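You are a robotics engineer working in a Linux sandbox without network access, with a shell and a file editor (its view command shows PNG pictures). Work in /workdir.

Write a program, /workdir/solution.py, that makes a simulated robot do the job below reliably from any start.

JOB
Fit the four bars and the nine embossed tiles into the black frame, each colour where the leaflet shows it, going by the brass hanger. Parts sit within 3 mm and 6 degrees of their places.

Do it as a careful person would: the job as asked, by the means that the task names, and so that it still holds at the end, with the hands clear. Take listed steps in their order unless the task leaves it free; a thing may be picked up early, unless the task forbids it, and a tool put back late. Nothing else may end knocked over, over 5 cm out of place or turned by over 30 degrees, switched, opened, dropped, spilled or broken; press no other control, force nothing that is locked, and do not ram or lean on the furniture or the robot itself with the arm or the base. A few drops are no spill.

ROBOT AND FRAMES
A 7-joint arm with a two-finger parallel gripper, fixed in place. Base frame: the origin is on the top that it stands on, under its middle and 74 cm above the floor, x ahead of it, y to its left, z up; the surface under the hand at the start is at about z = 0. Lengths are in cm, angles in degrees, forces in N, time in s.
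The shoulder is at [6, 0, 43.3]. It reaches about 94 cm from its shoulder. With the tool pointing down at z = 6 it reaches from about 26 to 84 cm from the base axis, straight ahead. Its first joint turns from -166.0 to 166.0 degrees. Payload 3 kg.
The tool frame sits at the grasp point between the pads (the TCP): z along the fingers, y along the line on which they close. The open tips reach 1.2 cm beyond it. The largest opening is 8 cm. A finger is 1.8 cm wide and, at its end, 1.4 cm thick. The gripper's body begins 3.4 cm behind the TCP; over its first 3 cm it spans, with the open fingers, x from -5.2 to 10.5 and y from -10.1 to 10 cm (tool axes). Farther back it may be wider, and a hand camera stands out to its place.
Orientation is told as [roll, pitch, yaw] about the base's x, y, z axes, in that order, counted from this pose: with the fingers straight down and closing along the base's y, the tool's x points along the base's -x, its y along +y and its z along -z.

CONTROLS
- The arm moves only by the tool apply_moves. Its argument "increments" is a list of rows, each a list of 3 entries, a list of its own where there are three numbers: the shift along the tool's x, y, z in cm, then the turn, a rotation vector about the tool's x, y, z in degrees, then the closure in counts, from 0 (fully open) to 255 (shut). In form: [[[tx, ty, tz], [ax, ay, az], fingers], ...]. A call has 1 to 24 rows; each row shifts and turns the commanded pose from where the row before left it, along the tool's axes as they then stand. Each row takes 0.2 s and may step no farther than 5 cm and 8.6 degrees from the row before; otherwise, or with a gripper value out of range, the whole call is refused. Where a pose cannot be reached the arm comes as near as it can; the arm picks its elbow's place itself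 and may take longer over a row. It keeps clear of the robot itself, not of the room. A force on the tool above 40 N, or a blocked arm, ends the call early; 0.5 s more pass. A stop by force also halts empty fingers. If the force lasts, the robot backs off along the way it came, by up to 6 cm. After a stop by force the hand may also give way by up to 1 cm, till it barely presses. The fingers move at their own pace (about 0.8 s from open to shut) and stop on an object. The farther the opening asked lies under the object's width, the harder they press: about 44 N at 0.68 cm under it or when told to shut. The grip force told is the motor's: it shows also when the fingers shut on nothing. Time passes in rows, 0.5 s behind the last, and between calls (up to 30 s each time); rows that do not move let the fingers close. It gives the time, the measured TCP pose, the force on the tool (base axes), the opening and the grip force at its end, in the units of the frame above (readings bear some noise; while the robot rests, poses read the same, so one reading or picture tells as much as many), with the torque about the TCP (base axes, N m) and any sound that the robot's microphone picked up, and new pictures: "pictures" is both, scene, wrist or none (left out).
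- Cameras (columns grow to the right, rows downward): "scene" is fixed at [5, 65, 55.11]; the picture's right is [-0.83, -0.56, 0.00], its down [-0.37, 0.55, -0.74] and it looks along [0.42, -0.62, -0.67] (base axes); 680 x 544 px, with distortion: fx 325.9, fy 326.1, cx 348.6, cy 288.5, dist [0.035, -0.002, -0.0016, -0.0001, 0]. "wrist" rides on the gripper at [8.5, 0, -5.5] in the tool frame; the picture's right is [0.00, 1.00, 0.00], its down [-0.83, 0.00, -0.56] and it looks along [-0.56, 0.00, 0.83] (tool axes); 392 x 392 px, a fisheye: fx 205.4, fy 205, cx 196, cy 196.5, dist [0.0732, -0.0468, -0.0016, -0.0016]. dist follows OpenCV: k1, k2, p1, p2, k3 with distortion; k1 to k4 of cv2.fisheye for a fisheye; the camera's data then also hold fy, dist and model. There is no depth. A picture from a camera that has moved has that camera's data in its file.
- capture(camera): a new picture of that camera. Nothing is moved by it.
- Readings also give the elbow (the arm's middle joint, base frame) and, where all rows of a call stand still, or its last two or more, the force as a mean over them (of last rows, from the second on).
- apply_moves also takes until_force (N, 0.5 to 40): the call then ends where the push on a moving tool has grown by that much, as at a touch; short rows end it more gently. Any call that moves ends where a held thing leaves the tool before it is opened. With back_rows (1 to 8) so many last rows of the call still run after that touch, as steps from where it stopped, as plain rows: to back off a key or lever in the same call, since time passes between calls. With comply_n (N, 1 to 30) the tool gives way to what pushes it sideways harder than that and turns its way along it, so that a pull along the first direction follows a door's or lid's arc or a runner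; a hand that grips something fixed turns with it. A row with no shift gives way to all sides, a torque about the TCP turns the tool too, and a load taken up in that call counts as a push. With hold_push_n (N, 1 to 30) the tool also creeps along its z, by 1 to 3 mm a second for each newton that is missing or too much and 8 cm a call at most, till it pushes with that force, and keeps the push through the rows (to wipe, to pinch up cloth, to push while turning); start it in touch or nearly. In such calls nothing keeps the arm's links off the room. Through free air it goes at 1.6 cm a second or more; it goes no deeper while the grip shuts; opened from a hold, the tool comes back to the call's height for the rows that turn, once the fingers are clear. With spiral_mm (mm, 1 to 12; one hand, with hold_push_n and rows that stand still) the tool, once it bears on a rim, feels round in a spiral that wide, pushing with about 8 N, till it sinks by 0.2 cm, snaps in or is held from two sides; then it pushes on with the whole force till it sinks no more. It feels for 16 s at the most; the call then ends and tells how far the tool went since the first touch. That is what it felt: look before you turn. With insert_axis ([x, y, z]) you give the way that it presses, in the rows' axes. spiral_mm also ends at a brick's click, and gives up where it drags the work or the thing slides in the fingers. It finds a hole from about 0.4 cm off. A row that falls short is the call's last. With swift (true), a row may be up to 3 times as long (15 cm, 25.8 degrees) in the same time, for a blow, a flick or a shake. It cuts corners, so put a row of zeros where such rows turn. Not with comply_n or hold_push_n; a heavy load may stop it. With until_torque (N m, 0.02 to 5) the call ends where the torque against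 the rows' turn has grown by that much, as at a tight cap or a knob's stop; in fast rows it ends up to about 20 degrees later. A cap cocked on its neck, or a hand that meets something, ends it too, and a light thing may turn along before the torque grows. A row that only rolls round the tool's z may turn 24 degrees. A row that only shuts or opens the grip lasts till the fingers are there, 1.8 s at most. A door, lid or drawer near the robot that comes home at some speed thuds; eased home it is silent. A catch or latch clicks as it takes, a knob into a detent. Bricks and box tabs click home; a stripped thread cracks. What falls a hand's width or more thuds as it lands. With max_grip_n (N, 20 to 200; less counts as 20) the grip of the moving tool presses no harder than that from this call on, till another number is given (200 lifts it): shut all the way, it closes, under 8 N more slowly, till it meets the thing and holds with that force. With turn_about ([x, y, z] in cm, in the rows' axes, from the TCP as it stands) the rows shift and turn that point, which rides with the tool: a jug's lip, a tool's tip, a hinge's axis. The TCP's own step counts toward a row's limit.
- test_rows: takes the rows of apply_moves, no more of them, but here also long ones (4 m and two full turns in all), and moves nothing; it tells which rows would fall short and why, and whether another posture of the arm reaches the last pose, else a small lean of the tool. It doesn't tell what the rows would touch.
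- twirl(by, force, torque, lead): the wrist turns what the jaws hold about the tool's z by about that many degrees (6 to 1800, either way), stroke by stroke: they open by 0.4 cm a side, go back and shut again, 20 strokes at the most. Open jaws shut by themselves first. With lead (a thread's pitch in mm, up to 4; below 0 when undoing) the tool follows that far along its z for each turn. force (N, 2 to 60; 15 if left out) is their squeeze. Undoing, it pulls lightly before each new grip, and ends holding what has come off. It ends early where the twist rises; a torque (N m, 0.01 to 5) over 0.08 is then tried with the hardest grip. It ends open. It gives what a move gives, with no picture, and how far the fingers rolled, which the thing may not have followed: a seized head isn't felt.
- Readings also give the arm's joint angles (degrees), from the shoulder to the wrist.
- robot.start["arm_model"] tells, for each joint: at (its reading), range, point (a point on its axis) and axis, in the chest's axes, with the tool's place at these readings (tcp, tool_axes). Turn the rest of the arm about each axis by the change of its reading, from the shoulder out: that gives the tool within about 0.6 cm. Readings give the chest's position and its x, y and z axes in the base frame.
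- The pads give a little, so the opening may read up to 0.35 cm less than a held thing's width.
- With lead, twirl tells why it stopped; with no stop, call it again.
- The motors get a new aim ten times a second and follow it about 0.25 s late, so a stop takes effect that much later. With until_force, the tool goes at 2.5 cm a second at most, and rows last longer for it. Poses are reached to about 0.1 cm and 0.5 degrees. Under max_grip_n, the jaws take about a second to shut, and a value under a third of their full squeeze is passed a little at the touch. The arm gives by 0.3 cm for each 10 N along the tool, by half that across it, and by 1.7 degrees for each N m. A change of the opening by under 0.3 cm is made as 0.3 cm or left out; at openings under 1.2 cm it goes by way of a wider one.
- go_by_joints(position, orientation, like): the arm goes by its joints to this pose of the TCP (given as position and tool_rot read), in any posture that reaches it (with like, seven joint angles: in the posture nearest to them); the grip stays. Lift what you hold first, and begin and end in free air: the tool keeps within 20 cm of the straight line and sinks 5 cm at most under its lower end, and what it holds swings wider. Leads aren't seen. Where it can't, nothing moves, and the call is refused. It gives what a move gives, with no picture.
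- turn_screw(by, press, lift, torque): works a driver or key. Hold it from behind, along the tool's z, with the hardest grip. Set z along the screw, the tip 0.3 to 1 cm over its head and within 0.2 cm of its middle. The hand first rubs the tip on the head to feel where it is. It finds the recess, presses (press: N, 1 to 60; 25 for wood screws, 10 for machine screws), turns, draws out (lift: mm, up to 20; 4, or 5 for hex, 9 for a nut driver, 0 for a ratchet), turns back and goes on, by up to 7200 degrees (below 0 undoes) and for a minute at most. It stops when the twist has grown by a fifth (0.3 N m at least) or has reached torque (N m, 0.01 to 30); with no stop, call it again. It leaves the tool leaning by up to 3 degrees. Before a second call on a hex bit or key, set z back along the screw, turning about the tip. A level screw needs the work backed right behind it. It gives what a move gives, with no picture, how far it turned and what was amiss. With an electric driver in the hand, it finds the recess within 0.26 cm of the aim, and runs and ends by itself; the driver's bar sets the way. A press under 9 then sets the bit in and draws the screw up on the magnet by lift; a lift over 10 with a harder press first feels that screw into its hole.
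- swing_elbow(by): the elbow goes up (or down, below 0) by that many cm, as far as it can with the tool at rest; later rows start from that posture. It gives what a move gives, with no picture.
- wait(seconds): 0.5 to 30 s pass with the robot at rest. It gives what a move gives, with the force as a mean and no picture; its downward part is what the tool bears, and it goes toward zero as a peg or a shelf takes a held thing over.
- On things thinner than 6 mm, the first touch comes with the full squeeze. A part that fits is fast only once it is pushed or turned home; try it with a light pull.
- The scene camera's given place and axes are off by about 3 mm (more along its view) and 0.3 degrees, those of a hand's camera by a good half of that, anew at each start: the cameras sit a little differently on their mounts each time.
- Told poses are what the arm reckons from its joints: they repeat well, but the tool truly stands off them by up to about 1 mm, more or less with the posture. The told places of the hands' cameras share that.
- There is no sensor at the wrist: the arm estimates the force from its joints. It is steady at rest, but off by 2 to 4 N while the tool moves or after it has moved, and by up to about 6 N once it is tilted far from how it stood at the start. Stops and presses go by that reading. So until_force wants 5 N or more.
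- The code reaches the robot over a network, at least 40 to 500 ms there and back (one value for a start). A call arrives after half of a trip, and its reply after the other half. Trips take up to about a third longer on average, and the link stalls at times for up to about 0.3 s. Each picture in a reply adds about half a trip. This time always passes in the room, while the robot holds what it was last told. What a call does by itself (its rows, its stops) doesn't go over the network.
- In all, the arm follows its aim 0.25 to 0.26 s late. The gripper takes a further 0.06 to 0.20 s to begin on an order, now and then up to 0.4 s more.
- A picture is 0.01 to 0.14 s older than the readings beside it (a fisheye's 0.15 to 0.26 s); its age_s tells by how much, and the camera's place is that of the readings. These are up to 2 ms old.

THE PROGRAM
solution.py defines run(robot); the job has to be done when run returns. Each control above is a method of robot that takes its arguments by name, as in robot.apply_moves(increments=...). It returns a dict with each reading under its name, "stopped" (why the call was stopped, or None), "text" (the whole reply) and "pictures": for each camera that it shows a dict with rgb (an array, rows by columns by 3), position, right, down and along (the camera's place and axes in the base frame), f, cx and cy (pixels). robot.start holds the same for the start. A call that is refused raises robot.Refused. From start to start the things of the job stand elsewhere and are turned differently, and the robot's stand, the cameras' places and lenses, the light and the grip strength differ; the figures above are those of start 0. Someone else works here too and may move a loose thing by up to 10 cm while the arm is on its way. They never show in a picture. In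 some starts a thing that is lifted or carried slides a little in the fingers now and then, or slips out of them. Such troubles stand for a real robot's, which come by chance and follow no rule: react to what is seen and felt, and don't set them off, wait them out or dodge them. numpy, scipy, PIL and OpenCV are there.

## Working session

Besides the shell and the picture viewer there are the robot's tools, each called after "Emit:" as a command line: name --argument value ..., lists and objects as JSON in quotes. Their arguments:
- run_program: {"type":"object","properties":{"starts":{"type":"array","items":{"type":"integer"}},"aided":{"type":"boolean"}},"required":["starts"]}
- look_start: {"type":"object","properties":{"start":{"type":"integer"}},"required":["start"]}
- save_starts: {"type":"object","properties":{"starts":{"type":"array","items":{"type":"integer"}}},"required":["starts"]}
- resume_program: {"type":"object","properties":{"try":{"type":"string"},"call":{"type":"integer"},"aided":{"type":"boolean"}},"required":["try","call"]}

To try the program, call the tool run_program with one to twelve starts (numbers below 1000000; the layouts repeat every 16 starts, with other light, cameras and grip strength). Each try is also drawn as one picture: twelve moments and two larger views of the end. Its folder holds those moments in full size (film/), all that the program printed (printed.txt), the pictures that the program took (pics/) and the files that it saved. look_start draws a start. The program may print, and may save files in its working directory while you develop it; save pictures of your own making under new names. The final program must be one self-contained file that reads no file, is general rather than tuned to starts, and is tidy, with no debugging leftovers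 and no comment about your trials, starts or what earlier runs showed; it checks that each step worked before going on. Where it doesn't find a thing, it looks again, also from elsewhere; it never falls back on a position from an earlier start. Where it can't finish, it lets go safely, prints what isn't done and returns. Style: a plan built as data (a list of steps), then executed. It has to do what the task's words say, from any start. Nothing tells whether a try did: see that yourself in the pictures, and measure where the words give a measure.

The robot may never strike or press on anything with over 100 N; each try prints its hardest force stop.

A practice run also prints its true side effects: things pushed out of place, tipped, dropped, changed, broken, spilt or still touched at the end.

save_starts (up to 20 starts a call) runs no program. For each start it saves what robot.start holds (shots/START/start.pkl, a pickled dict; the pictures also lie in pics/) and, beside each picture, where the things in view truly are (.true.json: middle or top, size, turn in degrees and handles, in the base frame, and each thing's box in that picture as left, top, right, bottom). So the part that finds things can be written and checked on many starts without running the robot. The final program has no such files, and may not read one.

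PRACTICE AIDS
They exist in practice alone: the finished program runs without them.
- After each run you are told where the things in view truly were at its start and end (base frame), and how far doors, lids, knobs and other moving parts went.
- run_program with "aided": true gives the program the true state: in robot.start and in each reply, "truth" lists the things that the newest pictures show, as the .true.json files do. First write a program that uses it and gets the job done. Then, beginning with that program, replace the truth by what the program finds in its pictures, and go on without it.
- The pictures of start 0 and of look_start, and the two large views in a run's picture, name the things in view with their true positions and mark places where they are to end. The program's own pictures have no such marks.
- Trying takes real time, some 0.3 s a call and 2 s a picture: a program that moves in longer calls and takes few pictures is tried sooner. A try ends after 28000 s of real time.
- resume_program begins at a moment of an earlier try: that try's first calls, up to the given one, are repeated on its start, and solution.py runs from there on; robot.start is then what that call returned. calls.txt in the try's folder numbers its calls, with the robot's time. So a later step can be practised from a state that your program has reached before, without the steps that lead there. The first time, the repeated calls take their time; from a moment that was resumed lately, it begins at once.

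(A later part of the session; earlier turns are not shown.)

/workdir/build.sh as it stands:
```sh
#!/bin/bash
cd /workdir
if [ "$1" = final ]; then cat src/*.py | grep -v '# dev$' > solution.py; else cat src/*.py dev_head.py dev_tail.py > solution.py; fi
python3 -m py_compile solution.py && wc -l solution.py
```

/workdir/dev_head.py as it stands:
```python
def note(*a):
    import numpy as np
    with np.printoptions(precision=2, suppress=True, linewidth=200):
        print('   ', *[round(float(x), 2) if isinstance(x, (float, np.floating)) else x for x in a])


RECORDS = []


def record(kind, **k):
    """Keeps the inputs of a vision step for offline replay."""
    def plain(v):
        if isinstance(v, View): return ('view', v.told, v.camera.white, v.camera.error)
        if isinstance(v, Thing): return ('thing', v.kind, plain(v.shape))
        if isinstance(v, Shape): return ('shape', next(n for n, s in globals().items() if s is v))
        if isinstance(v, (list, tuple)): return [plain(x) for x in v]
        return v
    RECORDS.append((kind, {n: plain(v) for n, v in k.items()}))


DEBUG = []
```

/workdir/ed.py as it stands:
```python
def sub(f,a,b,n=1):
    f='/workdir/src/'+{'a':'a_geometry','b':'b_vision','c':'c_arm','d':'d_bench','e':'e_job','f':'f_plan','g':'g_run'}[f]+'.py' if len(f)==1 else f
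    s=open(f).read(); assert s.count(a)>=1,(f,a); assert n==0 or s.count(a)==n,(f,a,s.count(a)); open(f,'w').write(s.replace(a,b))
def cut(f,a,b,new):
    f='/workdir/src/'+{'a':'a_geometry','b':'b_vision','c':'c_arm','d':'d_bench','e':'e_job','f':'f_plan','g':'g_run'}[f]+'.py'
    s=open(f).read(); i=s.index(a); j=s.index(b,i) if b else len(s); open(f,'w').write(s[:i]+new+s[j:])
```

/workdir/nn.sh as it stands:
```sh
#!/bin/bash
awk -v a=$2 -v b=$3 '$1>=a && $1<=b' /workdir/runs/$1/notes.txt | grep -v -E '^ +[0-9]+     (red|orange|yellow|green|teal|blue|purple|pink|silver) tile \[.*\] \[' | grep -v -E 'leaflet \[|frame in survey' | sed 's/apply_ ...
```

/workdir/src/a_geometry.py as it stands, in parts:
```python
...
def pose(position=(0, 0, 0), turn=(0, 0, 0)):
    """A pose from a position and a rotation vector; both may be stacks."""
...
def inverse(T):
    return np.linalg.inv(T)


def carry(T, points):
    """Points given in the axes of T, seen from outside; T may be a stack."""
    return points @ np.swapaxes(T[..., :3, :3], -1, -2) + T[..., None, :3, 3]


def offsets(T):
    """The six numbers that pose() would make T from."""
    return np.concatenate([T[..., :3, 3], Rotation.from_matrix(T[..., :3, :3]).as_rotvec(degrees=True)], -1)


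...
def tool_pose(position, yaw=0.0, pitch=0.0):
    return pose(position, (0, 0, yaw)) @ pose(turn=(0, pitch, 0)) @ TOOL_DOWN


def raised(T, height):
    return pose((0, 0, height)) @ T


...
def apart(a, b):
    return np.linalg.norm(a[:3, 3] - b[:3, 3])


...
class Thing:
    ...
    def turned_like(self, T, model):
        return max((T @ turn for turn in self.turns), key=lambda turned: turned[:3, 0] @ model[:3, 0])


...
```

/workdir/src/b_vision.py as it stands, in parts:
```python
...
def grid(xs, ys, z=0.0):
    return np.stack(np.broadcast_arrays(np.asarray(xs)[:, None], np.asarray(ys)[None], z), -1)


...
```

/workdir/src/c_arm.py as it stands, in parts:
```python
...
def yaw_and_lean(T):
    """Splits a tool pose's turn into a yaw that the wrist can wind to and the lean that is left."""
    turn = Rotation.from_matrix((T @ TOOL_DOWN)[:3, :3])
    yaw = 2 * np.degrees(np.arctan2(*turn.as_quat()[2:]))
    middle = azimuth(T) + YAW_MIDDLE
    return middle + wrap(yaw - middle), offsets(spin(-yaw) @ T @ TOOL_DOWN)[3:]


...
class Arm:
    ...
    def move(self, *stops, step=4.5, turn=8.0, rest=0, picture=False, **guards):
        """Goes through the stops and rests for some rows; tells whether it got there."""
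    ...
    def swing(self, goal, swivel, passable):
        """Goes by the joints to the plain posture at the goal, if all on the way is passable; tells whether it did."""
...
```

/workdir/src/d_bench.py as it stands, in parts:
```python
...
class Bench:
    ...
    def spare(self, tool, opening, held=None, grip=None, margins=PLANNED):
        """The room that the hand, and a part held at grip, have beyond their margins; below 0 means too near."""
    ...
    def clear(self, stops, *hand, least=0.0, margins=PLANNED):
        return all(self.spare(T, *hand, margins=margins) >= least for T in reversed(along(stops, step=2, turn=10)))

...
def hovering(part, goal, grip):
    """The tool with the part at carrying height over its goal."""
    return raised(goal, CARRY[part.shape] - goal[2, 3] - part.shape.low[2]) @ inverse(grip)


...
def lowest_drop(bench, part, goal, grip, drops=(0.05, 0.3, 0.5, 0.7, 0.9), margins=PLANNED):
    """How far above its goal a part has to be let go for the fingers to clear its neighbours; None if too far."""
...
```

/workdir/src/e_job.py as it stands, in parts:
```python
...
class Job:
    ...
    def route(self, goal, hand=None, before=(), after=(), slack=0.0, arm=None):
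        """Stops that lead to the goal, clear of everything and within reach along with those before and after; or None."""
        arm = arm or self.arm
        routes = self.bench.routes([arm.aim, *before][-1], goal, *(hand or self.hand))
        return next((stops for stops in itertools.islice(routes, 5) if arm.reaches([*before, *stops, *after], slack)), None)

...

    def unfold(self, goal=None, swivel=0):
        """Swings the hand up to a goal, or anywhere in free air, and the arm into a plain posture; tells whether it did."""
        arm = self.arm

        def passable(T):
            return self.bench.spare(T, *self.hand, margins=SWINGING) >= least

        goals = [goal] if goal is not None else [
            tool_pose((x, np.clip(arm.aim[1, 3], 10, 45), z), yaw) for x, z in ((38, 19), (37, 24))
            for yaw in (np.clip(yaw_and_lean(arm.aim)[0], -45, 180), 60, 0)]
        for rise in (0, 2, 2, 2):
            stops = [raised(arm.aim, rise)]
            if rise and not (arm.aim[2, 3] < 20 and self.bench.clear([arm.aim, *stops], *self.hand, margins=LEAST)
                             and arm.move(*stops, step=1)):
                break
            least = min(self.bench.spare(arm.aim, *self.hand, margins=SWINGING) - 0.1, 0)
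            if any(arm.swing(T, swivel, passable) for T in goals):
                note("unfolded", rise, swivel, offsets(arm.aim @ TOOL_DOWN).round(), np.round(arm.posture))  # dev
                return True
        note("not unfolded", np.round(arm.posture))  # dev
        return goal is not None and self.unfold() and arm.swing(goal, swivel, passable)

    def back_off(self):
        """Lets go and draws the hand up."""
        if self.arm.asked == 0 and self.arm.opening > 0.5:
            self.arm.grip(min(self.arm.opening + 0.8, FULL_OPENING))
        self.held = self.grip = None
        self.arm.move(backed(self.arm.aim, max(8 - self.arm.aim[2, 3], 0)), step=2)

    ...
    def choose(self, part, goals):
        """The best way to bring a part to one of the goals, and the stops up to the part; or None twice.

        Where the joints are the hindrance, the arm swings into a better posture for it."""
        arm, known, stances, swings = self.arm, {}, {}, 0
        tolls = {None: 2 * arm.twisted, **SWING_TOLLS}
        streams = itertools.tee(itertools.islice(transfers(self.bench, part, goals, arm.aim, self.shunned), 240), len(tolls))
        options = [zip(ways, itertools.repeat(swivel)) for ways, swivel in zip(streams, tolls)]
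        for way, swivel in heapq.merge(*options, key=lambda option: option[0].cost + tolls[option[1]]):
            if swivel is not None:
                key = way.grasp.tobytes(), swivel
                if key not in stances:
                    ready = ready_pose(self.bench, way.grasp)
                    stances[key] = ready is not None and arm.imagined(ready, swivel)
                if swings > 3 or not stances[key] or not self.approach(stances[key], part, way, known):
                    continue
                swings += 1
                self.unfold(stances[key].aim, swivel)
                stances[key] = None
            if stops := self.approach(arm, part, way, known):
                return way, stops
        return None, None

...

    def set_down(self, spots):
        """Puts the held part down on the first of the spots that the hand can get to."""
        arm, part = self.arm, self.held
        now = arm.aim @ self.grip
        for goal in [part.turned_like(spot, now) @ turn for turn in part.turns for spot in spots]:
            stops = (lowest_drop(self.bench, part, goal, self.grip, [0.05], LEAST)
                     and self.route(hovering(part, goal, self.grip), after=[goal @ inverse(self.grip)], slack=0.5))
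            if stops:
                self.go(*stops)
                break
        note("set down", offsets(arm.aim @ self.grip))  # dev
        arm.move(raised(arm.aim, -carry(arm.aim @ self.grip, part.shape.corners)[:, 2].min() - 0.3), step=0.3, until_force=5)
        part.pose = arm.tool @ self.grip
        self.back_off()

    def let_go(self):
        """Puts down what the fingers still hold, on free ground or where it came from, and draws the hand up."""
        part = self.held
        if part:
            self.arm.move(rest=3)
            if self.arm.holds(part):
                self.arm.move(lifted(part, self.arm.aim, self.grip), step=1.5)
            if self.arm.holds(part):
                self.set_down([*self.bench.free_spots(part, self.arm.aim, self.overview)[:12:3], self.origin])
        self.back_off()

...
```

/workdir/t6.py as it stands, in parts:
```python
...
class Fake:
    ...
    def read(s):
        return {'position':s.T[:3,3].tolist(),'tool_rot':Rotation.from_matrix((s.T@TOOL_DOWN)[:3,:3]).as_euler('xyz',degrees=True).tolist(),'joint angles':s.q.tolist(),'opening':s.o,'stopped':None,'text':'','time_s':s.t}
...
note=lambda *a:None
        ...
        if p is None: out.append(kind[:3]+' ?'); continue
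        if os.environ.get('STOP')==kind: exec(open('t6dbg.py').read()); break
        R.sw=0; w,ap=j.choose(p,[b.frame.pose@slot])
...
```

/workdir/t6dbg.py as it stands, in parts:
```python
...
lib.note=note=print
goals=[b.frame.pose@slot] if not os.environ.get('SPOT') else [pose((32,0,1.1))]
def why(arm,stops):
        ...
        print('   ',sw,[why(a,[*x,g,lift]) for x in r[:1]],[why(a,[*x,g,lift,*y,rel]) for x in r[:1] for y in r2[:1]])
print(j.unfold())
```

```bash
cd /workdir && python3 - <<'EOF'
s=open('t6dbg.py').read()
s=s.replace("[pose((32,0,1.1))]","sorted([pose((x,y,1.1)) for x in (32,34,36,30,28) for y in np.arange(-20,50,2) if b.gap(grid(x+np.arange(-3,4),y+np.arange(-3,4),1.6).reshape(-1,3))>1.4],key=lambda T:apart(T,p.pose)+3*abs(T[0,3]-32))[:9:4]; print([g[:2,3] for g in goals])")
s=s.replace("print(j.unfold())","print(j.choose(p,goals))")
open('t6dbg.py','w').write(s)
EOF
export OMP_NUM_THREADS=1; STOP=teal SPOT=1 python3 t6.py 14 | cut -c1-170
```

```text
at [  23.19   31.57    8.64  -28.73   -1.51 -171.69] [  20.02   30.45   29.85  150.85   -6.94   16.61 -130.91] frame [26.95 26.53  0.    0.    0.    6.  ] (np.float64(-31
[array([32.,  0.]), array([32.,  4.]), array([32.,  8.])]
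[ -1.42 -31.  ] yaw 181 180 ready [36.   -0.38 16.  ]
    0 ['3/7 ease 1.4 link 1.3 [   0.   21.   -1.  171.   -2.   19. -180.]'] ['3/11 ease 1.4 link 1.3 [   0.   21.   -1.  171.   -2.   19. -180.]']
    -35 ['5/7 ease -4.4 link 2.1 [   8.   38.    2.  168.   32.    6. -204.]'] ['5/11 ease -5.4 link 2.0 [   8.   38.    2.  168.   32.    6. -204.]']
    35 ['3/7 ease 2.3 link -0.6 [ -20.   22.   10.  170.  -26.   21. -163.]'] ['3/11 ease 2.2 link -0.7 [ -20.   22.   10.  170.  -26.   21. -163.]']
[ -1.42 -31.  ] yaw 181 90 ready [36.   -0.38 16.  ]
    0 ['3/7 ease 1.4 link 1.3 [   0.   21.   -1.  171.   -2.   19. -180.]'] ['3/20 ease 1.4 link -3.6 [   0.   21.   -1.  171.   -2.   19. -180.]']
    -35 ['5/7 ease -4.4 link 2.1 [   8.   38.    2.  168.   32.    6. -204.]'] ['19/20 ease -8.7 link 1.9 [ -15.   36.    4.  151.   91.   28. -194.]']
    35 ['3/7 ease 2.3 link -0.6 [ -20.   22.   10.  170.  -26.   21. -163.]'] ['3/20 ease 2.1 link -4.7 [ -20.   22.   10.  170.  -26.   21. -163.]']
[ -1.42 -31.  ] yaw 181 90 ready [36.   -0.38 16.  ]
    0 ['3/7 ease 1.4 link 1.3 [   0.   21.   -1.  171.   -2.   19. -180.]'] ['3/20 ease 1.4 link -4.3 [   0.   21.   -1.  171.   -2.   19. -180.]']
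    -35 ['5/7 ease -4.4 link 2.1 [   8.   38.    2.  168.   32.    6. -204.]'] ['19/20 ease -16.4 link 1.9 [ -12.   36.    9.  152.   99.   26. -196.]']
    35 ['3/7 ease 2.3 link -0.6 [ -20.   22.   10.  170.  -26.   21. -163.]'] ['3/20 ease 2.1 link -4.2 [ -20.   22.   10.  170.  -26.   21. -163.]']
[ -1.42 -31.  ] yaw 181 90 ready [36.   -0.38 16.  ]
    0 ['3/7 ease 1.4 link 1.3 [   0.   21.   -1.  171.   -2.   19. -180.]'] ['3/20 ease 1.4 link -5.3 [   0.   21.   -1.  171.   -2.   19. -180.]']
    -35 ['5/7 ease -4.4 link 2.1 [   8.   38.    2.  168.   32.    6. -204.]'] ['19/20 ease -23.8 link 1.9 [  -9.   37.   13.  151.  108.   24. -198.]']
    35 ['3/7 ease 2.3 link -0.6 [ -20.   22.   10.  170.  -26.   21. -163.]'] ['3/20 ease 2.1 link -3.3 [ -20.   22.   10.  170.  -26.   21. -163.]']
[ -1.42 -31.  ] yaw 181 -90 ready [36.   -0.38 16.  ]
    0 ['3/7 ease 1.4 link 1.3 [   0.   21.   -1.  171.   -2.   19. -180.]'] []
    -35 ['5/7 ease -4.4 link 2.1 [   8.   38.    2.  168.   32.    6. -204.]'] []
    35 ['3/7 ease 2.3 link -0.6 [ -20.   22.   10.  170.  -26.   21. -163.]'] []
not unfolded [   9.   19.   43.  154.    2.   25. -135.]
unfolded 0 0 [ 38.  32.  19.   0.   0. 180.] [  45.   12.   -0.  147.   -0.   21. -135.]
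(None, None)
14 24s u7 dar j5 61 | U2:-3 | dar p10 | yel p19 j5 68 | blu p10 | gre p42 x0.8 | U2:25 | pin p-31 | pur p-19
```

```bash
cd /workdir && python3 - <<'EOF'
from ed import *
cut('e','    def unfold','    def back_off','''    def swing(self, goals, swivel=0):
        """Takes the hand up to one of the goals in free air and the arm into a plain posture; tells whether it did."""
        arm = self.arm

        def passable(T):
            return self.bench.spare(T, *self.hand, margins=SWINGING) >= least

        for rise in (0, 2, 2, 2):
            stops = [raised(arm.aim, rise)]
            if rise and not (arm.aim[2, 3] < 16 and self.bench.clear([arm.aim, *stops], *self.hand, margins=LEAST)
                             and arm.move(*stops, step=1)):
                break
            least = min(self.bench.spare(arm.aim, *self.hand, margins=SWINGING) - 0.1, 0)
            if any(arm.swing(T, swivel, passable) for T in goals):
                note("unfolded", rise, swivel, offsets(arm.aim @ TOOL_DOWN).round(), np.round(arm.posture))  # dev
                return True
        note("not unfolded", np.round(arm.posture))  # dev
        return False

    def unfold(self, near=None):
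        """Swings the hand upright over the middle of the table, about as far to the side as it is, or as a pose is."""
        near = self.arm.aim if near is None else near
        y = np.clip(near[1, 3], self.bench.ends[0] + 28, self.bench.ends[1] - 28)
        return self.swing([tool_pose((x, y, z), yaw) for x, z in ((38, 19), (37, 24), (33, 17))
                           for yaw in (np.clip(yaw_and_lean(near)[0], -45, 180), 60, 0)])

    def take_stance(self, T, swivel):
        return self.swing([T], swivel) or any(self.unfold(near) and self.swing([T], swivel) for near in (None, T))

''')
sub('e','self.unfold(stances[key].aim, swivel)','self.take_stance(stances[key].aim, swivel)')
EOF
export OMP_NUM_THREADS=1; STOP=teal SPOT=1 python3 t6.py 14 | cut -c1-170 | tail -n +22
```

```text
    35 ['3/7 ease 2.3 link -0.6 [ -20.   22.   10.  170.  -26.   21. -163.]'] []
(Transfer(source=array([[-1.  ,  0.02,  0.  , 17.3 ],
       [-0.02, -1.  ,  0.  , -0.4 ],
       [ 0.  ,  0.  ,  1.  ,  1.9 ],
       [ 0.  ,  0.  ,  0.  ,  1.  ]]), hold=array([[-0.86,  0.  ,  0.52, -1.42],
       [ 0.  ,  1.  ,  0.  ,  0.  ],
       [-0.52,  0.  , -0.86,  1.32],
       [ 0.  ,  0.  ,  0.  ,  1.  ]]), grip=array([[-0.86, -0.  , -0.52, -0.54],
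       [ 0.  ,  1.  ,  0.  ,  0.  ],
       [ 0.52, -0.  , -0.86,  1.86],
       [ 0.  ,  0.  ,  0.  ,  1.  ]]), goal=array([[-1. , -0. ,  0. , 32. ],
       [ 0. , -1. ,  0. ,  0. ],
       [ 0. ,  0. ,  1. ,  1.1],
       [ 0. ,  0. ,  0. ,  1. ]]), opening=np.float64(5.4), drop=0.5, cost=np.float64(5.956890505870863)), [array([[ 0.86,  0.02, -0.51, 21.81],
       [ 0.01, -1.  , -0.01, -0.32],
       [-0.52,  0.  , -0.86,  8.36],
       [ 0.  ,  0.  ,  0.  ,  1.  ]])])
14 24s u8 dar j5 61 | U2:-3 | dar p10 | yel p19 j5 68 | blu p10 | gre p42 x0.8 | U3:1 | pin p-31 | pur p-19
```

```bash
cd /workdir && python3 - <<'EOF'
from ed import *
cut('e','    def set_down','    def let_go','''    def set_down(self, spots):
        """Puts the held part down on the first of the spots that the hand can get to."""
        arm, part = self.arm, self.held
        now, floor = arm.aim @ self.grip, -0.3
        for goal in [part.turned_like(spot, now) @ turn for turn in part.turns for spot in spots]:
            drop = lowest_drop(self.bench, part, goal, self.grip, (0.05, 0.3, 0.5), LEAST)
            stops = drop and self.route(hovering(part, goal, self.grip), after=[goal @ inverse(self.grip)], slack=0.5)
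            if stops:
                self.go(*stops)
                floor = carry(goal, part.shape.corners)[:, 2].min() + drop - 0.3
                break
        note("set down", offsets(arm.aim @ self.grip))  # dev
        arm.move(raised(arm.aim, floor - carry(arm.aim @ self.grip, part.shape.corners)[:, 2].min()), step=0.3, until_force=5)
        part.pose = arm.tool @ self.grip
        self.back_off()

''')
EOF
./build.sh
```

```text
1605 solution.py
```

Emit:
run_program --starts '[25,26,27,28,31,30,29,22]' --aided true

```text
start 25: the program ran to its end; ended at 524 s after 333 calls; force stops 0; side effects: none; picture: runs/015_start25/film.png
truly, at the start (base frame, cm): tile frame middle [30.0, 34.6, 0.9], turned -5.0 degrees; dark bar middle [19.6, 54.6, 1.4], turned 108.0 degrees; dark bar middle [29.6, 61.3, 1.4], turned -81.0 degrees; pale bar middle [24.6, 60.6, 1.4], turned -81.0 degrees; pale bar middle [40.1, 65.4, 1.4], turned -150.0 degrees; purple embossed tile middle [31.5, 8.6, 1.9], turned -94.0 degrees; orange embossed tile middle [42.9, -1.0, 1.7], turned -93.0 degrees; teal embossed tile middle [20.4, 7.5, 1.9], turned -90.0 degrees; green embossed tile middle [21.7, -5.3, 1.9], turned -97.0 degrees; silver embossed tile middle [35.6, 15.1, 1.9], turned -90.0 degrees; pink embossed tile middle [20.4, 15.1, 1.9], turned -90.0 degrees; red embossed tile middle [42.6, 7.5, 1.8], turned -125.0 degrees; blue embossed tile middle [27.1, 16.9, 1.9], turned 30.0 degrees; yellow embossed tile middle [30.6, -6.2, 1.9], turned 138.0 degrees; tile panel leaflet middle [57.4, 37.3, 13.3], turned -93.0 degrees; frame bar board middle [28.0, 62.1, 0.4], turned -81.0 degrees
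truly, at the end (base frame, cm): tile frame middle [29.5, 33.9, 0.9], turned -5.0 degrees; dark bar middle [29.7, 36.0, 1.2], turned 175.0 degrees; dark bar middle [29.2, 30.6, 1.2], turned 175.0 degrees; pale bar middle [26.8, 33.6, 1.2], turned -95.0 degrees; pale bar middle [32.2, 33.0, 1.2], turned -95.0 degrees; purple embossed tile middle [23.6, 28.4, 1.7], turned -5.0 degrees; orange embossed tile middle [28.9, 27.9, 1.7], turned -5.0 degrees; teal embossed tile middle [34.3, 27.3, 1.7], turned -5.0 degrees; green embossed tile middle [24.1, 33.7, 1.7], turned -5.0 degrees; silver embossed tile middle [29.4, 33.3, 1.7], turned -95.0 degrees; pink embossed tile middle [34.8, 32.7, 1.7], turned -5.0 degrees; red embossed tile middle [24.7, 39.1, 1.7], turned -95.0 degrees; blue embossed tile middle [30.0, 38.6, 1.7], turned 84.0 degrees; yellow embossed tile middle [35.3, 38.1, 1.7], turned 175.0 degrees; tile panel leaflet middle [57.4, 37.3, 13.3], turned -93.0 degrees; frame bar board middle [28.0, 62.1, 0.4], turned -81.0 degrees
  18     unfolded 0 0 [ 36.  55.  16.  -0.   0. 109.] [ 59.  36.   2. 110.  -2.  34. -46.]
 208       press green tile 0.05
 333     unfolded 0 0 [ 38.  35.  19.   0.   0. 145.] [ 45.  14.   2. 142.  -1.  23. -97.]
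 333 All four bars and nine tiles sit in the frame.

start 26: the program ran to its end; ended at 559 s after 345 calls; force stops 0; side effects: none; picture: runs/015_start26/film.png
truly, at the start (base frame, cm): tile frame middle [31.2, 21.4, 0.9], turned -108.0 degrees; dark bar middle [15.5, 45.4, 1.3], turned -148.0 degrees; dark bar middle [31.7, 45.8, 1.4], turned 82.0 degrees; pale bar middle [26.1, 51.7, 1.4], turned -92.0 degrees; pale bar middle [36.1, 51.3, 1.4], turned -92.0 degrees; purple embossed tile middle [27.0, -3.0, 1.9], turned -95.0 degrees; orange embossed tile middle [41.2, -14.0, 1.8], turned 149.0 degrees; teal embossed tile middle [19.6, -4.0, 1.9], turned -94.0 degrees; green embossed tile middle [19.0, -11.6, 1.9], turned -94.0 degrees; silver embossed tile middle [36.8, 5.5, 1.9], turned -140.0 degrees; pink embossed tile middle [20.2, 3.6, 1.9], turned -94.0 degrees; red embossed tile middle [42.3, -4.0, 1.6], turned 95.0 degrees; blue embossed tile middle [27.7, 3.0, 1.9], turned -94.0 degrees; yellow embossed tile middle [26.8, -9.0, 1.9], turned -122.0 degrees; frame bar board middle [29.6, 52.5, 0.4], turned -92.0 degrees; tile panel leaflet middle [56.5, 22.6, 13.3], turned -92.0 degrees
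truly, at the end (base frame, cm): tile frame middle [30.7, 21.5, 0.9], turned -107.0 degrees; dark bar middle [27.5, 22.5, 1.2], turned -107.0 degrees; dark bar middle [32.6, 20.9, 1.2], turned 73.0 degrees; pale bar middle [29.3, 19.1, 1.2], turned 163.0 degrees; pale bar middle [30.8, 24.3, 1.2], turned -17.0 degrees; purple embossed tile middle [26.3, 28.4, 1.7], turned -107.0 degrees; orange embossed tile middle [24.9, 23.2, 1.7], turned -107.0 degrees; teal embossed tile middle [23.3, 18.1, 1.7], turned -106.0 degrees; green embossed tile middle [31.6, 26.8, 1.7], turned 73.0 degrees; silver embossed tile middle [29.9, 21.6, 1.7], turned -107.0 degrees; pink embossed tile middle [28.4, 16.5, 1.7], turned -107.0 degrees; red embossed tile middle [36.7, 25.3, 1.7], turned 163.0 degrees; blue embossed tile middle [35.1, 20.1, 1.7], turned -16.0 degrees; yellow embossed tile middle [33.6, 15.0, 1.7], turned -106.0 degrees; tile panel leaflet middle [56.5, 22.6, 13.3], turned -92.0 degrees; frame bar board middle [29.6, 52.5, 0.4], turned -92.0 degrees
  18     unfolded 0 0 [36. 46. 16.  0.  0. 82.] [ 56.  27.   1. 127.  -1.  26. -25.]
  73       press dark bar 0.08
  77       press dark bar 0.03
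 104     unfolded 0 0 [36. 52. 16. -0. -0. 88.] [ 60.  33.  -0. 116.   0.  31. -28.]
 222       press green tile 0.08
 246     unfolded 0 0 [ 36.   6.  16.  -0.  -0. 131.] [   8.    4.    2.  172.   -1.    4. -120.]
 291     unfolded 0 0 [ 36.  -4.  16.  39.  -2. 171.] [  -8.    9.    1.  156.   -2.   41. -181.]
 314     unfolded 0 0 [ 36. -14.  16.   7.  12.  60.] [-19.   7.  -5. 160. -12.  26. -73.]
 345     unfolded 0 0 [ 38.  24.  19.   0.   0. 132.] [ 37.   6.  -0. 156.   0.  18. -96.]
 345 All four bars and nine tiles sit in the frame.

start 27: the program ran to its end; ended at 675 s after 374 calls; force stops 0; side effects: none; picture: runs/015_start27/film.png
truly, at the start (base frame, cm): tile frame middle [34.3, 14.7, 0.9], turned -88.0 degrees; dark bar middle [16.6, 31.5, 1.3], turned -140.0 degrees; dark bar middle [31.1, 43.0, 1.4], turned -86.0 degrees; pale bar middle [26.1, 42.7, 1.4], turned -86.0 degrees; pale bar middle [38.5, 47.1, 1.4], turned 116.0 degrees; purple embossed tile middle [31.5, -10.3, 1.9], turned -6.0 degrees; orange embossed tile middle [37.5, -24.4, 1.9], turned 78.0 degrees; teal embossed tile middle [23.8, -10.5, 1.9], turned 97.0 degrees; green embossed tile middle [20.8, -19.6, 1.9], turned -92.0 degrees; silver embossed tile middle [40.5, 0.6, 1.6], turned -70.0 degrees; pink embossed tile middle [21.3, -4.4, 1.9], turned -92.0 degrees; red embossed tile middle [43.5, -11.6, 1.7], turned 168.0 degrees; blue embossed tile middle [28.9, -4.7, 1.9], turned -92.0 degrees; yellow embossed tile middle [26.5, -23.0, 1.9], turned 180.0 degrees; inked tile board middle [29.6, -13.3, 0.4], turned -92.0 degrees; craft foil roll middle [63.0, -38.0, 7.5], turned 90.0 degrees
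truly, at the end (base frame, cm): tile frame middle [34.2, 15.1, 0.9], turned -89.0 degrees; dark bar middle [36.3, 15.1, 1.2], turned -89.0 degrees; dark bar middle [30.9, 15.1, 1.2], turned -89.0 degrees; pale bar middle [33.6, 17.8, 1.2], turned -179.0 degrees; pale bar middle [33.6, 12.4, 1.2], turned 1.0 degrees; purple embossed tile middle [28.1, 20.5, 1.7], turned 91.0 degrees; orange embossed tile middle [28.1, 15.1, 1.7], turned -179.0 degrees; teal embossed tile middle [28.2, 9.5, 1.7], turned 90.0 degrees; green embossed tile middle [33.6, 20.6, 1.7], turned 1.0 degrees; silver embossed tile middle [33.5, 15.0, 1.7], turned 1.0 degrees; pink embossed tile middle [33.6, 9.7, 1.7], turned -89.0 degrees; red embossed tile middle [38.8, 20.5, 1.7], turned -179.0 degrees; blue embossed tile middle [38.9, 15.0, 1.7], turned 1.0 degrees; yellow embossed tile middle [39.1, 9.7, 1.7], turned -89.0 degrees; tile panel leaflet middle [58.3, 13.2, 13.3], turned -90.0 degrees; frame bar board middle [29.5, 43.9, 0.4], turned -86.0 degrees
  11 Trouble at 'look over the table': the frame's hanger is not in sight
  69       press dark bar 0.02
  74       press dark bar 0.02
  76     unfolded 0 0 [36. 43. 16.  0. -0. 94.] [ 55.  25.   0. 132.  -0.  24. -39.]
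 194       press yellow tile 0.02
 243     unfolded 0 0 [ 36.  -4.  16.  39.  -1. 172.] [  -9.    9.    1.  156.   -3.   41. -182.]
 340     unfolded 0 0 [  36.  -24.   16.    0.    0. -101.] [-38.  11.  -1. 157.   2.  12.  60.]
 371       press purple tile 0.03
 374     unfolded 0 0 [ 38.  20.  19.   0.   0. 180.] [  30.    4.    2.  160.   -1.   16. -147.]
 374 All four bars and nine tiles sit in the frame.

start 28: the program ran to its end; ended at 556 s after 367 calls; force stops 0; side effects: none; picture: runs/015_start28/film.png
truly, at the start (base frame, cm): tile frame middle [29.0, 26.2, 0.9], turned -89.0 degrees; dark bar middle [18.3, 44.9, 1.3], turned -170.0 degrees; dark bar middle [32.5, 55.4, 1.4], turned -85.0 degrees; pale bar middle [27.5, 54.9, 1.4], turned -85.0 degrees; pale bar middle [38.2, 59.9, 1.4], turned -105.0 degrees; purple embossed tile middle [27.8, -1.2, 1.9], turned -89.0 degrees; orange embossed tile middle [38.4, -10.8, 1.9], turned -79.0 degrees; teal embossed tile middle [20.2, -1.3, 1.9], turned -89.0 degrees; green embossed tile middle [20.4, -8.9, 1.9], turned -89.0 degrees; silver embossed tile middle [40.5, 5.8, 1.9], turned -1.0 degrees; pink embossed tile middle [20.0, 6.3, 1.9], turned -89.0 degrees; red embossed tile middle [39.4, -2.3, 1.9], turned 6.0 degrees; blue embossed tile middle [27.6, 6.4, 1.9], turned -89.0 degrees; yellow embossed tile middle [32.3, -13.2, 1.9], turned -120.0 degrees; tile panel leaflet middle [57.4, 23.0, 13.3], turned -92.0 degrees; inked tile board middle [28.8, -2.1, 0.4], turned -89.0 degrees
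truly, at the end (base frame, cm): tile frame middle [28.6, 25.5, 0.9], turned -89.0 degrees; dark bar middle [30.7, 25.5, 1.2], turned -89.0 degrees; dark bar middle [25.3, 25.5, 1.2], turned -90.0 degrees; pale bar middle [27.9, 28.2, 1.2], turned -179.0 degrees; pale bar middle [28.0, 22.8, 1.2], turned -179.0 degrees; purple embossed tile middle [22.5, 31.0, 1.7], turned -90.0 degrees; orange embossed tile middle [22.5, 25.4, 1.7], turned 1.0 degrees; teal embossed tile middle [22.6, 20.0, 1.7], turned -90.0 degrees; green embossed tile middle [27.8, 30.8, 1.7], turned -90.0 degrees; silver embossed tile middle [27.9, 25.5, 1.7], turned 0.0 degrees; pink embossed tile middle [27.9, 20.0, 1.7], turned -89.0 degrees; red embossed tile middle [33.2, 31.0, 1.7], turned 91.0 degrees; blue embossed tile middle [33.3, 25.6, 1.7], turned 1.0 degrees; yellow embossed tile middle [33.3, 20.1, 1.7], turned -89.0 degrees; tile panel leaflet middle [57.4, 23.0, 13.3], turned -92.0 degrees; inked tile board middle [28.8, -2.1, 0.4], turned -89.0 degrees
  18     unfolded 0 0 [36. 45. 16.  0. -5. 10.] [ 60.  26.  -4. 131.  -7.  20.  53.]
  57       press dark bar 0.03
  61       press dark bar 0.04
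  63     unfolded 0 0 [36. 55. 16. -0.  0. 95.] [ 61.  37.   0. 108.  -0.  35. -33.]
 180       press yellow tile 0.01
 182     unfolded 0 0 [36.  6. 16.  0. 10. -0.] [ 11.   4.   1. 166.   6.  20.   7.]
 256     unfolded 0 0 [36.  6. 16. -0. -0. -2.] [  7.   4.   3. 172.  -6.   5.  17.]
 322 Trouble at 'fit the teal tile': the teal tile can't be reached
 334     unfolded 0 0 [ 36. -11.  16.  -0.   0. -79.] [-17.   5.  -3. 169.   2.   6.  58.]
 364       press pink tile 0.11
 367     unfolded 0 0 [  38.   20.   19.    0.    0. -180.] [  30.    4.    2.  160.   -0.   16. -148.]
 367 All four bars and nine tiles sit in the frame.

start 31: the program ran to its end; ended at 544 s after 351 calls; force stops 0; side effects: none; picture: runs/015_start31/film.png
truly, at the start (base frame, cm): tile frame middle [29.8, 26.8, 0.9], turned -80.0 degrees; dark bar middle [21.1, 57.2, 1.4], turned -65.0 degrees; dark bar middle [33.3, 53.0, 1.4], turned -90.0 degrees; pale bar middle [28.3, 53.0, 1.4], turned -90.0 degrees; pale bar middle [39.4, 53.3, 1.4], turned -90.0 degrees; purple embossed tile middle [29.6, -4.3, 1.9], turned 88.0 degrees; orange embossed tile middle [42.6, -11.1, 1.9], turned -34.0 degrees; teal embossed tile middle [20.3, -3.7, 1.9], turned -82.0 degrees; green embossed tile middle [21.4, -11.3, 1.9], turned -82.0 degrees; silver embossed tile middle [38.9, 12.0, 1.7], turned 69.0 degrees; pink embossed tile middle [19.2, 3.8, 1.9], turned -82.0 degrees; red embossed tile middle [42.5, 2.3, 1.6], turned 125.0 degrees; blue embossed tile middle [24.8, 8.4, 1.9], turned 55.0 degrees; yellow embossed tile middle [31.6, -11.4, 1.9], turned -32.0 degrees; tile panel leaflet middle [57.6, 22.4, 13.3], turned -88.0 degrees; frame bar board middle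 [31.8, 54.0, 0.4], turned -90.0 degrees
truly, at the end (base frame, cm): tile frame middle [30.0, 26.9, 0.9], turned -80.0 degrees; dark bar middle [26.7, 26.4, 1.2], turned -80.0 degrees; dark bar middle [32.0, 27.3, 1.2], turned -80.0 degrees; pale bar middle [28.9, 29.5, 1.2], turned -171.0 degrees; pale bar middle [29.8, 24.2, 1.2], turned -170.0 degrees; purple embossed tile middle [23.2, 31.4, 1.7], turned 99.0 degrees; orange embossed tile middle [23.9, 26.0, 1.7], turned 99.0 degrees; teal embossed tile middle [24.9, 20.5, 1.7], turned -80.0 degrees; green embossed tile middle [28.4, 32.1, 1.7], turned -80.0 degrees; silver embossed tile middle [29.3, 26.8, 1.7], turned 99.0 degrees; pink embossed tile middle [30.2, 21.4, 1.7], turned -81.0 degrees; red embossed tile middle [33.7, 33.0, 1.7], turned -171.0 degrees; blue embossed tile middle [34.6, 27.7, 1.7], turned 100.0 degrees; yellow embossed tile middle [35.5, 22.5, 1.7], turned 10.0 degrees; tile panel leaflet middle [57.6, 22.4, 13.3], turned -88.0 degrees; frame bar board middle [31.8, 54.0, 0.4], turned -90.0 degrees
  43       press dark bar -0.01
  47       press dark bar 0.0
 100 Trouble at 'fit the second pale bar': the fingers missed the pale bar
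 109     not unfolded [ 14. -18. -40. 163. -29.  44. -20.]
 110     unfolded 0 0 [38. -2. 19.  0. -0. 20.] [ -5.  -3.   0. 170.   1.  13. -25.]
 110     not unfolded [ -5.  -3.   0. 170.   1.  13. -25.]
 111     unfolded 0 0 [38. 56. 19. -0.  0. 60.] [ 59.  36.   1. 105.  -1.  40.   1.]
 112     unfolded 0 0 [36. 56. 16.  0. -0. 91.] [ 63.  38.  -1. 107.   1.  35. -29.]
 249     unfolded 2 0 [ 36.  12.  16.  -1.  16. 160.] [  30.    6.   -9.  164.  -30.   18. -110.]
 272     unfolded 0 0 [36. -4. 16.  0. 10. -3.] [ -4.   4.  -4. 166.  -1.  20.  -4.]
 319       press teal tile 0.27
 351     unfolded 0 0 [ 38.  29.  19.   0.  -0. 139.] [ 40.  10.   2. 151.  -1.  20. -97.]
 351 All four bars and nine tiles sit in the frame.

start 30: the program ran to its end; ended at 1059 s after 503 calls; force stops 0; side effects: none; picture: runs/015_start30/film.png
truly, at the start (base frame, cm): tile frame middle [27.6, 26.6, 0.9], turned -84.0 degrees; dark bar middle [14.0, 46.4, 1.4], turned -68.0 degrees; dark bar middle [25.8, 55.6, 1.4], turned -78.0 degrees; pale bar middle [20.9, 54.6, 1.4], turned -78.0 degrees; pale bar middle [32.6, 62.2, 1.4], turned -35.0 degrees; purple embossed tile middle [24.9, -0.3, 1.9], turned -89.0 degrees; orange embossed tile middle [37.4, -16.4, 1.5], turned 38.0 degrees; teal embossed tile middle [17.3, -0.4, 1.9], turned -89.0 degrees; green embossed tile middle [17.5, -8.0, 1.9], turned -89.0 degrees; silver embossed tile middle [34.4, 10.2, 1.9], turned -35.0 degrees; pink embossed tile middle [17.1, 7.2, 1.9], turned -89.0 degrees; red embossed tile middle [35.2, -5.5, 1.9], turned -71.0 degrees; blue embossed tile middle [26.7, 10.3, 1.9], turned -57.0 degrees; yellow embossed tile middle [25.8, -14.7, 1.8], turned 163.0 degrees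; tile panel leaflet middle [51.0, 25.2, 13.3], turned -89.0 degrees; inked tile board middle [25.9, -1.2, 0.4], turned -89.0 degrees
truly, at the end (base frame, cm): tile frame middle [27.7, 26.2, 0.9], turned -84.0 degrees; dark bar middle [29.7, 26.4, 1.2], turned -84.0 degrees; dark bar middle [24.3, 25.8, 1.2], turned -84.0 degrees; pale bar middle [26.8, 28.8, 1.2], turned -174.0 degrees; pale bar middle [27.3, 23.4, 1.2], turned 6.0 degrees; purple embossed tile middle [21.1, 30.9, 1.7], turned -84.0 degrees; orange embossed tile middle [21.6, 25.6, 1.7], turned 6.0 degrees; teal embossed tile middle [22.2, 20.1, 1.7], turned -85.0 degrees; green embossed tile middle [26.4, 31.6, 1.7], turned -84.0 degrees; silver embossed tile middle [27.0, 26.2, 1.7], turned 6.0 degrees; pink embossed tile middle [27.5, 20.6, 1.7], turned -84.0 degrees; red embossed tile middle [31.9, 32.1, 1.7], turned 6.0 degrees; blue embossed tile middle [32.3, 26.6, 1.7], turned -174.0 degrees; yellow embossed tile middle [33.0, 21.2, 1.7], turned -84.0 degrees; tile panel leaflet middle [51.0, 25.2, 13.3], turned -89.0 degrees; inked tile board middle [25.9, -1.2, 0.4], turned -89.0 degrees
es askew in the fingers
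 444       press pink tile -0.0
 445     staging silver tile
 445 Trouble at 'fit the silver tile': there is no way to take the silver tile
 456     staging silver tile
 456 Trouble at 'fit the silver tile': there is no way to take the silver tile
 465     staging silver tile
 465 Trouble at 'fit the silver tile': there is no way to take the silver tile
 474     staging silver tile
 474 Trouble at 'fit the silver tile': there is no way to take the silver tile
 483     staging silver tile
 483 Trouble at 'fit the silver tile': there is no way to take the silver tile
 492     staging silver tile
 492 Trouble at 'fit the silver tile': there is no way to take the silver tile
 500       press pink tile 0.01
 503     unfolded 0 0 [ 38.  21.  19.  -0.   0. 180.] [  31.    4.    2.  160.   -1.   16. -146.]
 503 Not done: fit the silver tile | not in the frame: silver tile

start 29: the program ran to its end; ended at 661 s after 377 calls; force stops 0; side effects: none; picture: runs/015_start29/film.png
truly, at the start (base frame, cm): tile frame middle [29.7, 14.1, 0.9], turned -2.0 degrees; dark bar middle [20.5, 37.3, 1.4], turned 79.0 degrees; dark bar middle [33.6, 35.7, 1.4], turned 91.0 degrees; pale bar middle [25.9, 46.2, 1.4], turned -91.0 degrees; pale bar middle [41.0, 40.7, 1.4], turned 107.0 degrees; purple embossed tile middle [29.0, -13.3, 1.9], turned -84.0 degrees; orange embossed tile middle [42.1, -20.3, 1.9], turned 61.0 degrees; teal embossed tile middle [21.4, -14.1, 1.9], turned -84.0 degrees; green embossed tile middle [22.2, -21.7, 1.9], turned -84.0 degrees; silver embossed tile middle [35.8, -2.2, 1.9], turned 29.0 degrees; pink embossed tile middle [22.6, -8.2, 1.9], turned 94.0 degrees; red embossed tile middle [37.4, -9.6, 1.9], turned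 -117.0 degrees; blue embossed tile middle [28.1, -5.7, 1.9], turned -84.0 degrees; yellow embossed tile middle [33.4, -23.1, 1.9], turned 52.0 degrees; tile panel leaflet middle [58.2, 13.0, 13.3], turned -91.0 degrees; inked tile board middle [30.1, -14.2, 0.4], turned -84.0 degrees
truly, at the end (base frame, cm): tile frame middle [30.3, 13.6, 0.9], turned -3.0 degrees; dark bar middle [30.1, 10.3, 1.2], turned -3.0 degrees; dark bar middle [30.4, 15.7, 1.2], turned -3.0 degrees; pale bar middle [32.9, 12.9, 1.2], turned -93.0 degrees; pale bar middle [27.5, 13.1, 1.2], turned 87.0 degrees; purple embossed tile middle [24.7, 7.8, 1.7], turned -93.0 degrees; orange embossed tile middle [29.9, 7.6, 1.7], turned 87.0 degrees; teal embossed tile middle [35.3, 7.3, 1.7], turned -2.0 degrees; green embossed tile middle [24.9, 13.2, 1.7], turned -3.0 degrees; silver embossed tile middle [30.3, 12.9, 1.7], turned 87.0 degrees; pink embossed tile middle [35.7, 12.7, 1.7], turned 177.0 degrees; red embossed tile middle [25.1, 18.7, 1.7], turned -93.0 degrees; blue embossed tile middle [30.6, 18.3, 1.7], turned -93.0 degrees; yellow embossed tile middle [35.8, 18.2, 1.7], turned 177.0 degrees; tile panel leaflet middle [58.2, 13.0, 13.3], turned -91.0 degrees; frame bar board middle [29.9, 42.7, 0.4], turned -86.0 degrees
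 119 Trouble at 'fit the red tile': the fingers missed the red tile
 129     unfolded 0 0 [ 36. -16.  16.   0.   0. -29.] [-30.   7.   2. 166.  -2.   8.   2.]
 131     unfolded 0 0 [ 36. -16.  16.   0.  -0. 151.] [ -30.    7.    2.  165.   -1.    8. -178.]
 201     unfolded 0 0 [ 36. -22.  16.   7.   8. -83.] [-41.  10.   5. 156.  18.  22.  30.]
 224     staging pink tile
 224     staging teal tile
 298     unfolded 0 -60 [ 36. -13.  16.  -0.  10.   7.] [ 20.   8. -40. 162.   3.  20. -29.]
 321     unfolded 0 0 [ 36. -22.  16.   0.   0.  -0.] [-35.  10.  -0. 160.   1.  10. -36.]
 377     unfolded 0 0 [ 38.  15.  19.   0.  -0. 118.] [ 26.   1.   0. 164.   1.  15. -94.]
 377 All four bars and nine tiles sit in the frame.

start 22: the program ran to its end; ended at 754 s after 371 calls; force stops 0; side effects: none; picture: runs/015_start22/film.png
truly, at the start (base frame, cm): tile frame middle [35.0, 31.8, 0.9], turned -91.0 degrees; dark bar middle [14.6, 52.7, 1.1], turned -123.0 degrees; dark bar middle [32.0, 58.2, 1.4], turned -104.0 degrees; pale bar middle [26.3, 60.6, 1.4], turned -90.0 degrees; pale bar middle [38.7, 54.4, 1.4], turned -99.0 degrees; purple embossed tile middle [29.5, 6.6, 1.9], turned 6.0 degrees; orange embossed tile middle [42.4, -5.4, 1.6], turned 74.0 degrees; teal embossed tile middle [20.3, 8.7, 1.9], turned -94.0 degrees; green embossed tile middle [19.8, 1.1, 1.9], turned -94.0 degrees; silver embossed tile middle [36.0, 15.4, 1.9], turned -94.0 degrees; pink embossed tile middle [22.4, 15.7, 1.9], turned -25.0 degrees; red embossed tile middle [36.1, 6.1, 1.9], turned 148.0 degrees; blue embossed tile middle [28.4, 15.8, 1.9], turned -94.0 degrees; yellow embossed tile middle [27.4, 0.7, 1.9], turned -94.0 degrees; inked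 tile board middle [28.8, 7.2, 0.4], turned -94.0 degrees; tile panel leaflet middle [56.8, 42.4, 13.3], turned -92.0 degrees
truly, at the end (base frame, cm): tile frame middle [35.0, 31.9, 0.9], turned -90.0 degrees; dark bar middle [31.6, 31.9, 1.2], turned -90.0 degrees; dark bar middle [37.0, 31.9, 1.2], turned -90.0 degrees; pale bar middle [34.3, 29.2, 1.2], turned -180.0 degrees; pale bar middle [34.3, 34.6, 1.2], turned 180.0 degrees; purple embossed tile middle [28.9, 37.3, 1.7], turned 0.0 degrees; orange embossed tile middle [28.9, 31.9, 1.7], turned 90.0 degrees; teal embossed tile middle [28.9, 26.5, 1.7], turned -90.0 degrees; green embossed tile middle [34.2, 37.3, 1.7], turned -90.0 degrees; silver embossed tile middle [34.3, 31.9, 1.7], turned -90.0 degrees; pink embossed tile middle [34.3, 26.5, 1.7], turned 0.0 degrees; red embossed tile middle [39.6, 37.3, 1.7], turned 180.0 degrees; blue embossed tile middle [39.6, 31.8, 1.7], turned -90.0 degrees; yellow embossed tile middle [39.7, 26.6, 1.7], turned -179.0 degrees; tile panel leaflet middle [56.8, 42.4, 13.3], turned -92.0 degrees; inked tile board middle [28.8, 7.2, 0.4], turned -94.0 degrees
  65     unfolded 0 0 [36. 54. 16.  0.  0. 80.] [ 61.  36.  -0. 110.   0.  34. -20.]
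 142     unfolded 0 -35 [ 36.   0.  16. -23.  25.  82.] [ 48.   8. -37. 162. -54.  32. -23.]
 173 Trouble at 'fit the blue tile': stopped in row 3: the held thing left the tool; the commanded pose is now the measured one
 206     staging green tile
 207     unfolded 0 0 [ 36.   1.  16.  47.  -1. 171.] [  -3.   11.    4.  152.    2.   48. -177.]
 251     unfolded 0 0 [ 36.  16.  16.  25.  -6. 153.] [  16.    9.    9.  157.   27.   30. -155.]
 371     unfolded 0 0 [ 38.  34.  19.   0.   0. 138.] [ 44.  14.   2. 144.  -1.  23. -91.]
 371 All four bars and nine tiles sit in the frame.
```

```bash
cd /workdir; ./nn.sh 015_start27 0 24; echo; ./nn.sh 015_start28 308 334; echo; ./nn.sh 015_start30 215 456 | grep -v -E 'unfolded| frame \['
```

```text
 5 ends (np.float64(-45.5), np.float64(73.0))
 11 hanger [ 0.04 0.01 0. -0. ]
 11 frame 3 [33.71 14.63 -0. 0.03 0.04 2.23] 0.98 [ 0.14 -0.02 -0.22 -0.03 0.14 0.07]
 11 Trouble at 'look over the table': the frame's hanger is not in sight

 311 grip [ 0.01 0.05 0.15 -0.28 -1.35 0.16] [0.38 0.41 0.29]
 311 frame [-0.02 -0. 0.01 -0.03 0.08 -0.05] 0.95
 319 in (-1, -1) 0.6 -0.11 [2.9 1.2 1. ]
 322 frame [-0.19 -0.27 0.01 -0.04 -0.02 -0.03] 0.93
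 322 seat teal tile [ 0.11 0.01 -0.03 -0.05 0.77 -0.33] 0.59
 322 Trouble at 'fit the teal tile': the teal tile can't be reached
 334 unfolded 0 0 [ 36. -11. 16. -0. 0. -79.] [-17. 5. -3. 169. 2. 6. 58.]

 222 in (-1, -1) 0.4 0.02 [ 0.8 -3. -0.5]
 225 seat green tile [ 0.15 -0.11 -0.05 1.01 0.11 -0.48] 0.66
 232 pink tile [ -0.62 0. 1.32 0. -31. 0. ] 5.4 0.5 446.1
 233 seen [ 0.17 -0.05 -0. -0. -0. -0.26] 0.0 0.53 [ 9. 21. 11. 171. 19. 19. -181.]
 241 grip [ 0.07 0.04 0.21 0.34 -1.27 -0.1 ] [0.3 0.54 0.4 ]
 249 in (1, 1) 0.6 -0.0 [-1.6 -1.9 -2.3]
 252 seat pink tile [ 0.14 0.07 0.02 -0.03 -0.42 0.45] 0.93
 254 silver tile [0. 0. 1.6 0. 0. 0. ] 5.4 0.9 475.8
 255 seen [ 0.1 0.07 -0. -0. 0. -0.41] 0.0 0.48 [ 12. 24. 16. 165. 38. -10. -156.]
 263 grip [ 0.02 0.02 -0.39 0.29 -37.77 -0.42] [0.28 0.25 0.29]
 263 Trouble at 'fit the silver tile': the silver tile lies askew in the fingers
 265 set down [ 27.02 26.42 6.21 -56.75 -2.94 -166.21]
 266 ## 266 touch 15
 281 staging silver tile
 281 Trouble at 'fit the silver tile': there is no way to take the silver tile
 290 staging silver tile
 290 Trouble at 'fit the silver tile': there is no way to take the silver tile
 299 staging silver tile
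 299 Trouble at 'fit the silver tile': there is no way to take the silver tile
 308 staging silver tile
 308 Trouble at 'fit the silver tile': there is no way to take the silver tile
 317 staging silver tile
 317 Trouble at 'fit the silver tile': there is no way to take the silver tile
 319 purple tile [ 0.53 0. 1.3 0. 26. 0. ] 5.4 0.5 645.5
 320 seen [ 0.02 0.09 0. 0. -0. -0.72] 0.0 0.75 [ 10. 20. -7. 165. 10. 21. -8.]
 328 grip [-0.04 -0.05 0.05 0.03 0.66 0.22] [0.42 0.33 0.28]
 336 in (-1, -1) 0.4 0.06 [ 1. -2.1 -1.3]
 339 seat purple tile [-0.05 -0.09 -0.03 0.71 0.4 0.15] 0.69
 339 staging teal tile
 344 teal tile [ -1.42 0. 1.32 0. -31. 0. ] 5.4 0.05 709.3
 345 seen [ 0.12 -0.1 0. -0. 0. -0.48] 0.0 0.77 [ 0. 20. -1. 172. -3. 19. -180.]
 353 set down [ 32. 0. 5.1 0. 0. 180. ]
 354 ## 354 touch 12
 359 teal tile [ -0.21 0. 1.15 0. -10. 0. ] 5.4 0.5 728.9
 360 seen [-0.07 0.03 -0.09 -0.09 -0.2 0.12] 0.0 0.7 [ -1. 20. -0. 167. -4. 3. -177.]
 368 grip [-0. 0.04 0.06 0.27 -1.08 -0.13] [0.55 0.46 0.33]
 376 in (1, 1) 0.5 0.1 [-1. -1.8 -2.2]
 379 seat teal tile [ 0.2 0.06 0.08 -0.24 -4.05 -0.2 ] 0.84
 381 orange tile [0. 0. 1.6 0. 0. 0. ] 5.4 0.9 759.0
 383 seen [ 0.35 -0.1 -0.48 4.84 8.1 4.11] 0.0 0.46 [ -49. 26. 16. 155. 2. 7. -165.]
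 392 grip [-0.36 -0.01 0.55 -0.95 -9.86 0.35] [0.15 0.4 0.29]
 392 Trouble at 'fit the orange tile': the orange tile lies askew in the fingers
 398 set down [ 37.17 -16.05 5.1 0. 0. -47.55]
 399 ## 399 touch 13
 413 orange tile [0. 0. 1.6 0. 0. 0. ] 5.4 0.9 818.3
 415 seen [-0.02 -0.1 -0. -0. 0. 0.15] 0.0 0.4 [-27. 23. 1. 160. 7. -3. -73.]
 424 grip [ 0.16 0.1 -0.24 1.41 -5.79 -0.81] [0.26 0.41 0.33]
 432 in (1, -1) 0.7 -0.01 [-0.4 -2.3 -0.5]
 435 seat orange tile [ 0.03 -0.06 -0.03 -1.34 1.63 -0.4 ] 0.76
 441 seat red tile [-0.1 -0.03 0.03 1.48 -1.05 -0.46] 0.85
 441 seat orange tile [ 0.01 0.08 -0.12 -0.26 -0.31 -0.09] 0.76
 441 seat yellow tile [-0.04 0.05 0.05 0.16 -1.77 -0.12] 0.89
 441 seat green tile [-0.09 0.07 0. -1.67 0.83 0.55] 0.72
 441 seat teal tile [-0.07 -0.07 0.06 0.7 1. -0.4 ] 0.61
 441 seat blue tile [-0.01 -0.01 -0.06 0.83 -0.42 0.52] 0.83
 441 seat purple tile [ 0.02 -0. -0.13 -1.63 -0.06 -0.52] 0.73
 441 seat pink tile [-0. 0.03 -0.52 0.12 -5.41 0.12] 0.88
 441 seat pink tile [ 0.09 0.17 -0.37 1.08 5.16 0.68] 0.77
 444 ## 444 touch 19
 444 press pink tile -0.0
 445 staging silver tile
 445 Trouble at 'fit the silver tile': there is no way to take the silver tile
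 456 staging silver tile
 456 Trouble at 'fit the silver tile': there is no way to take the silver tile
```

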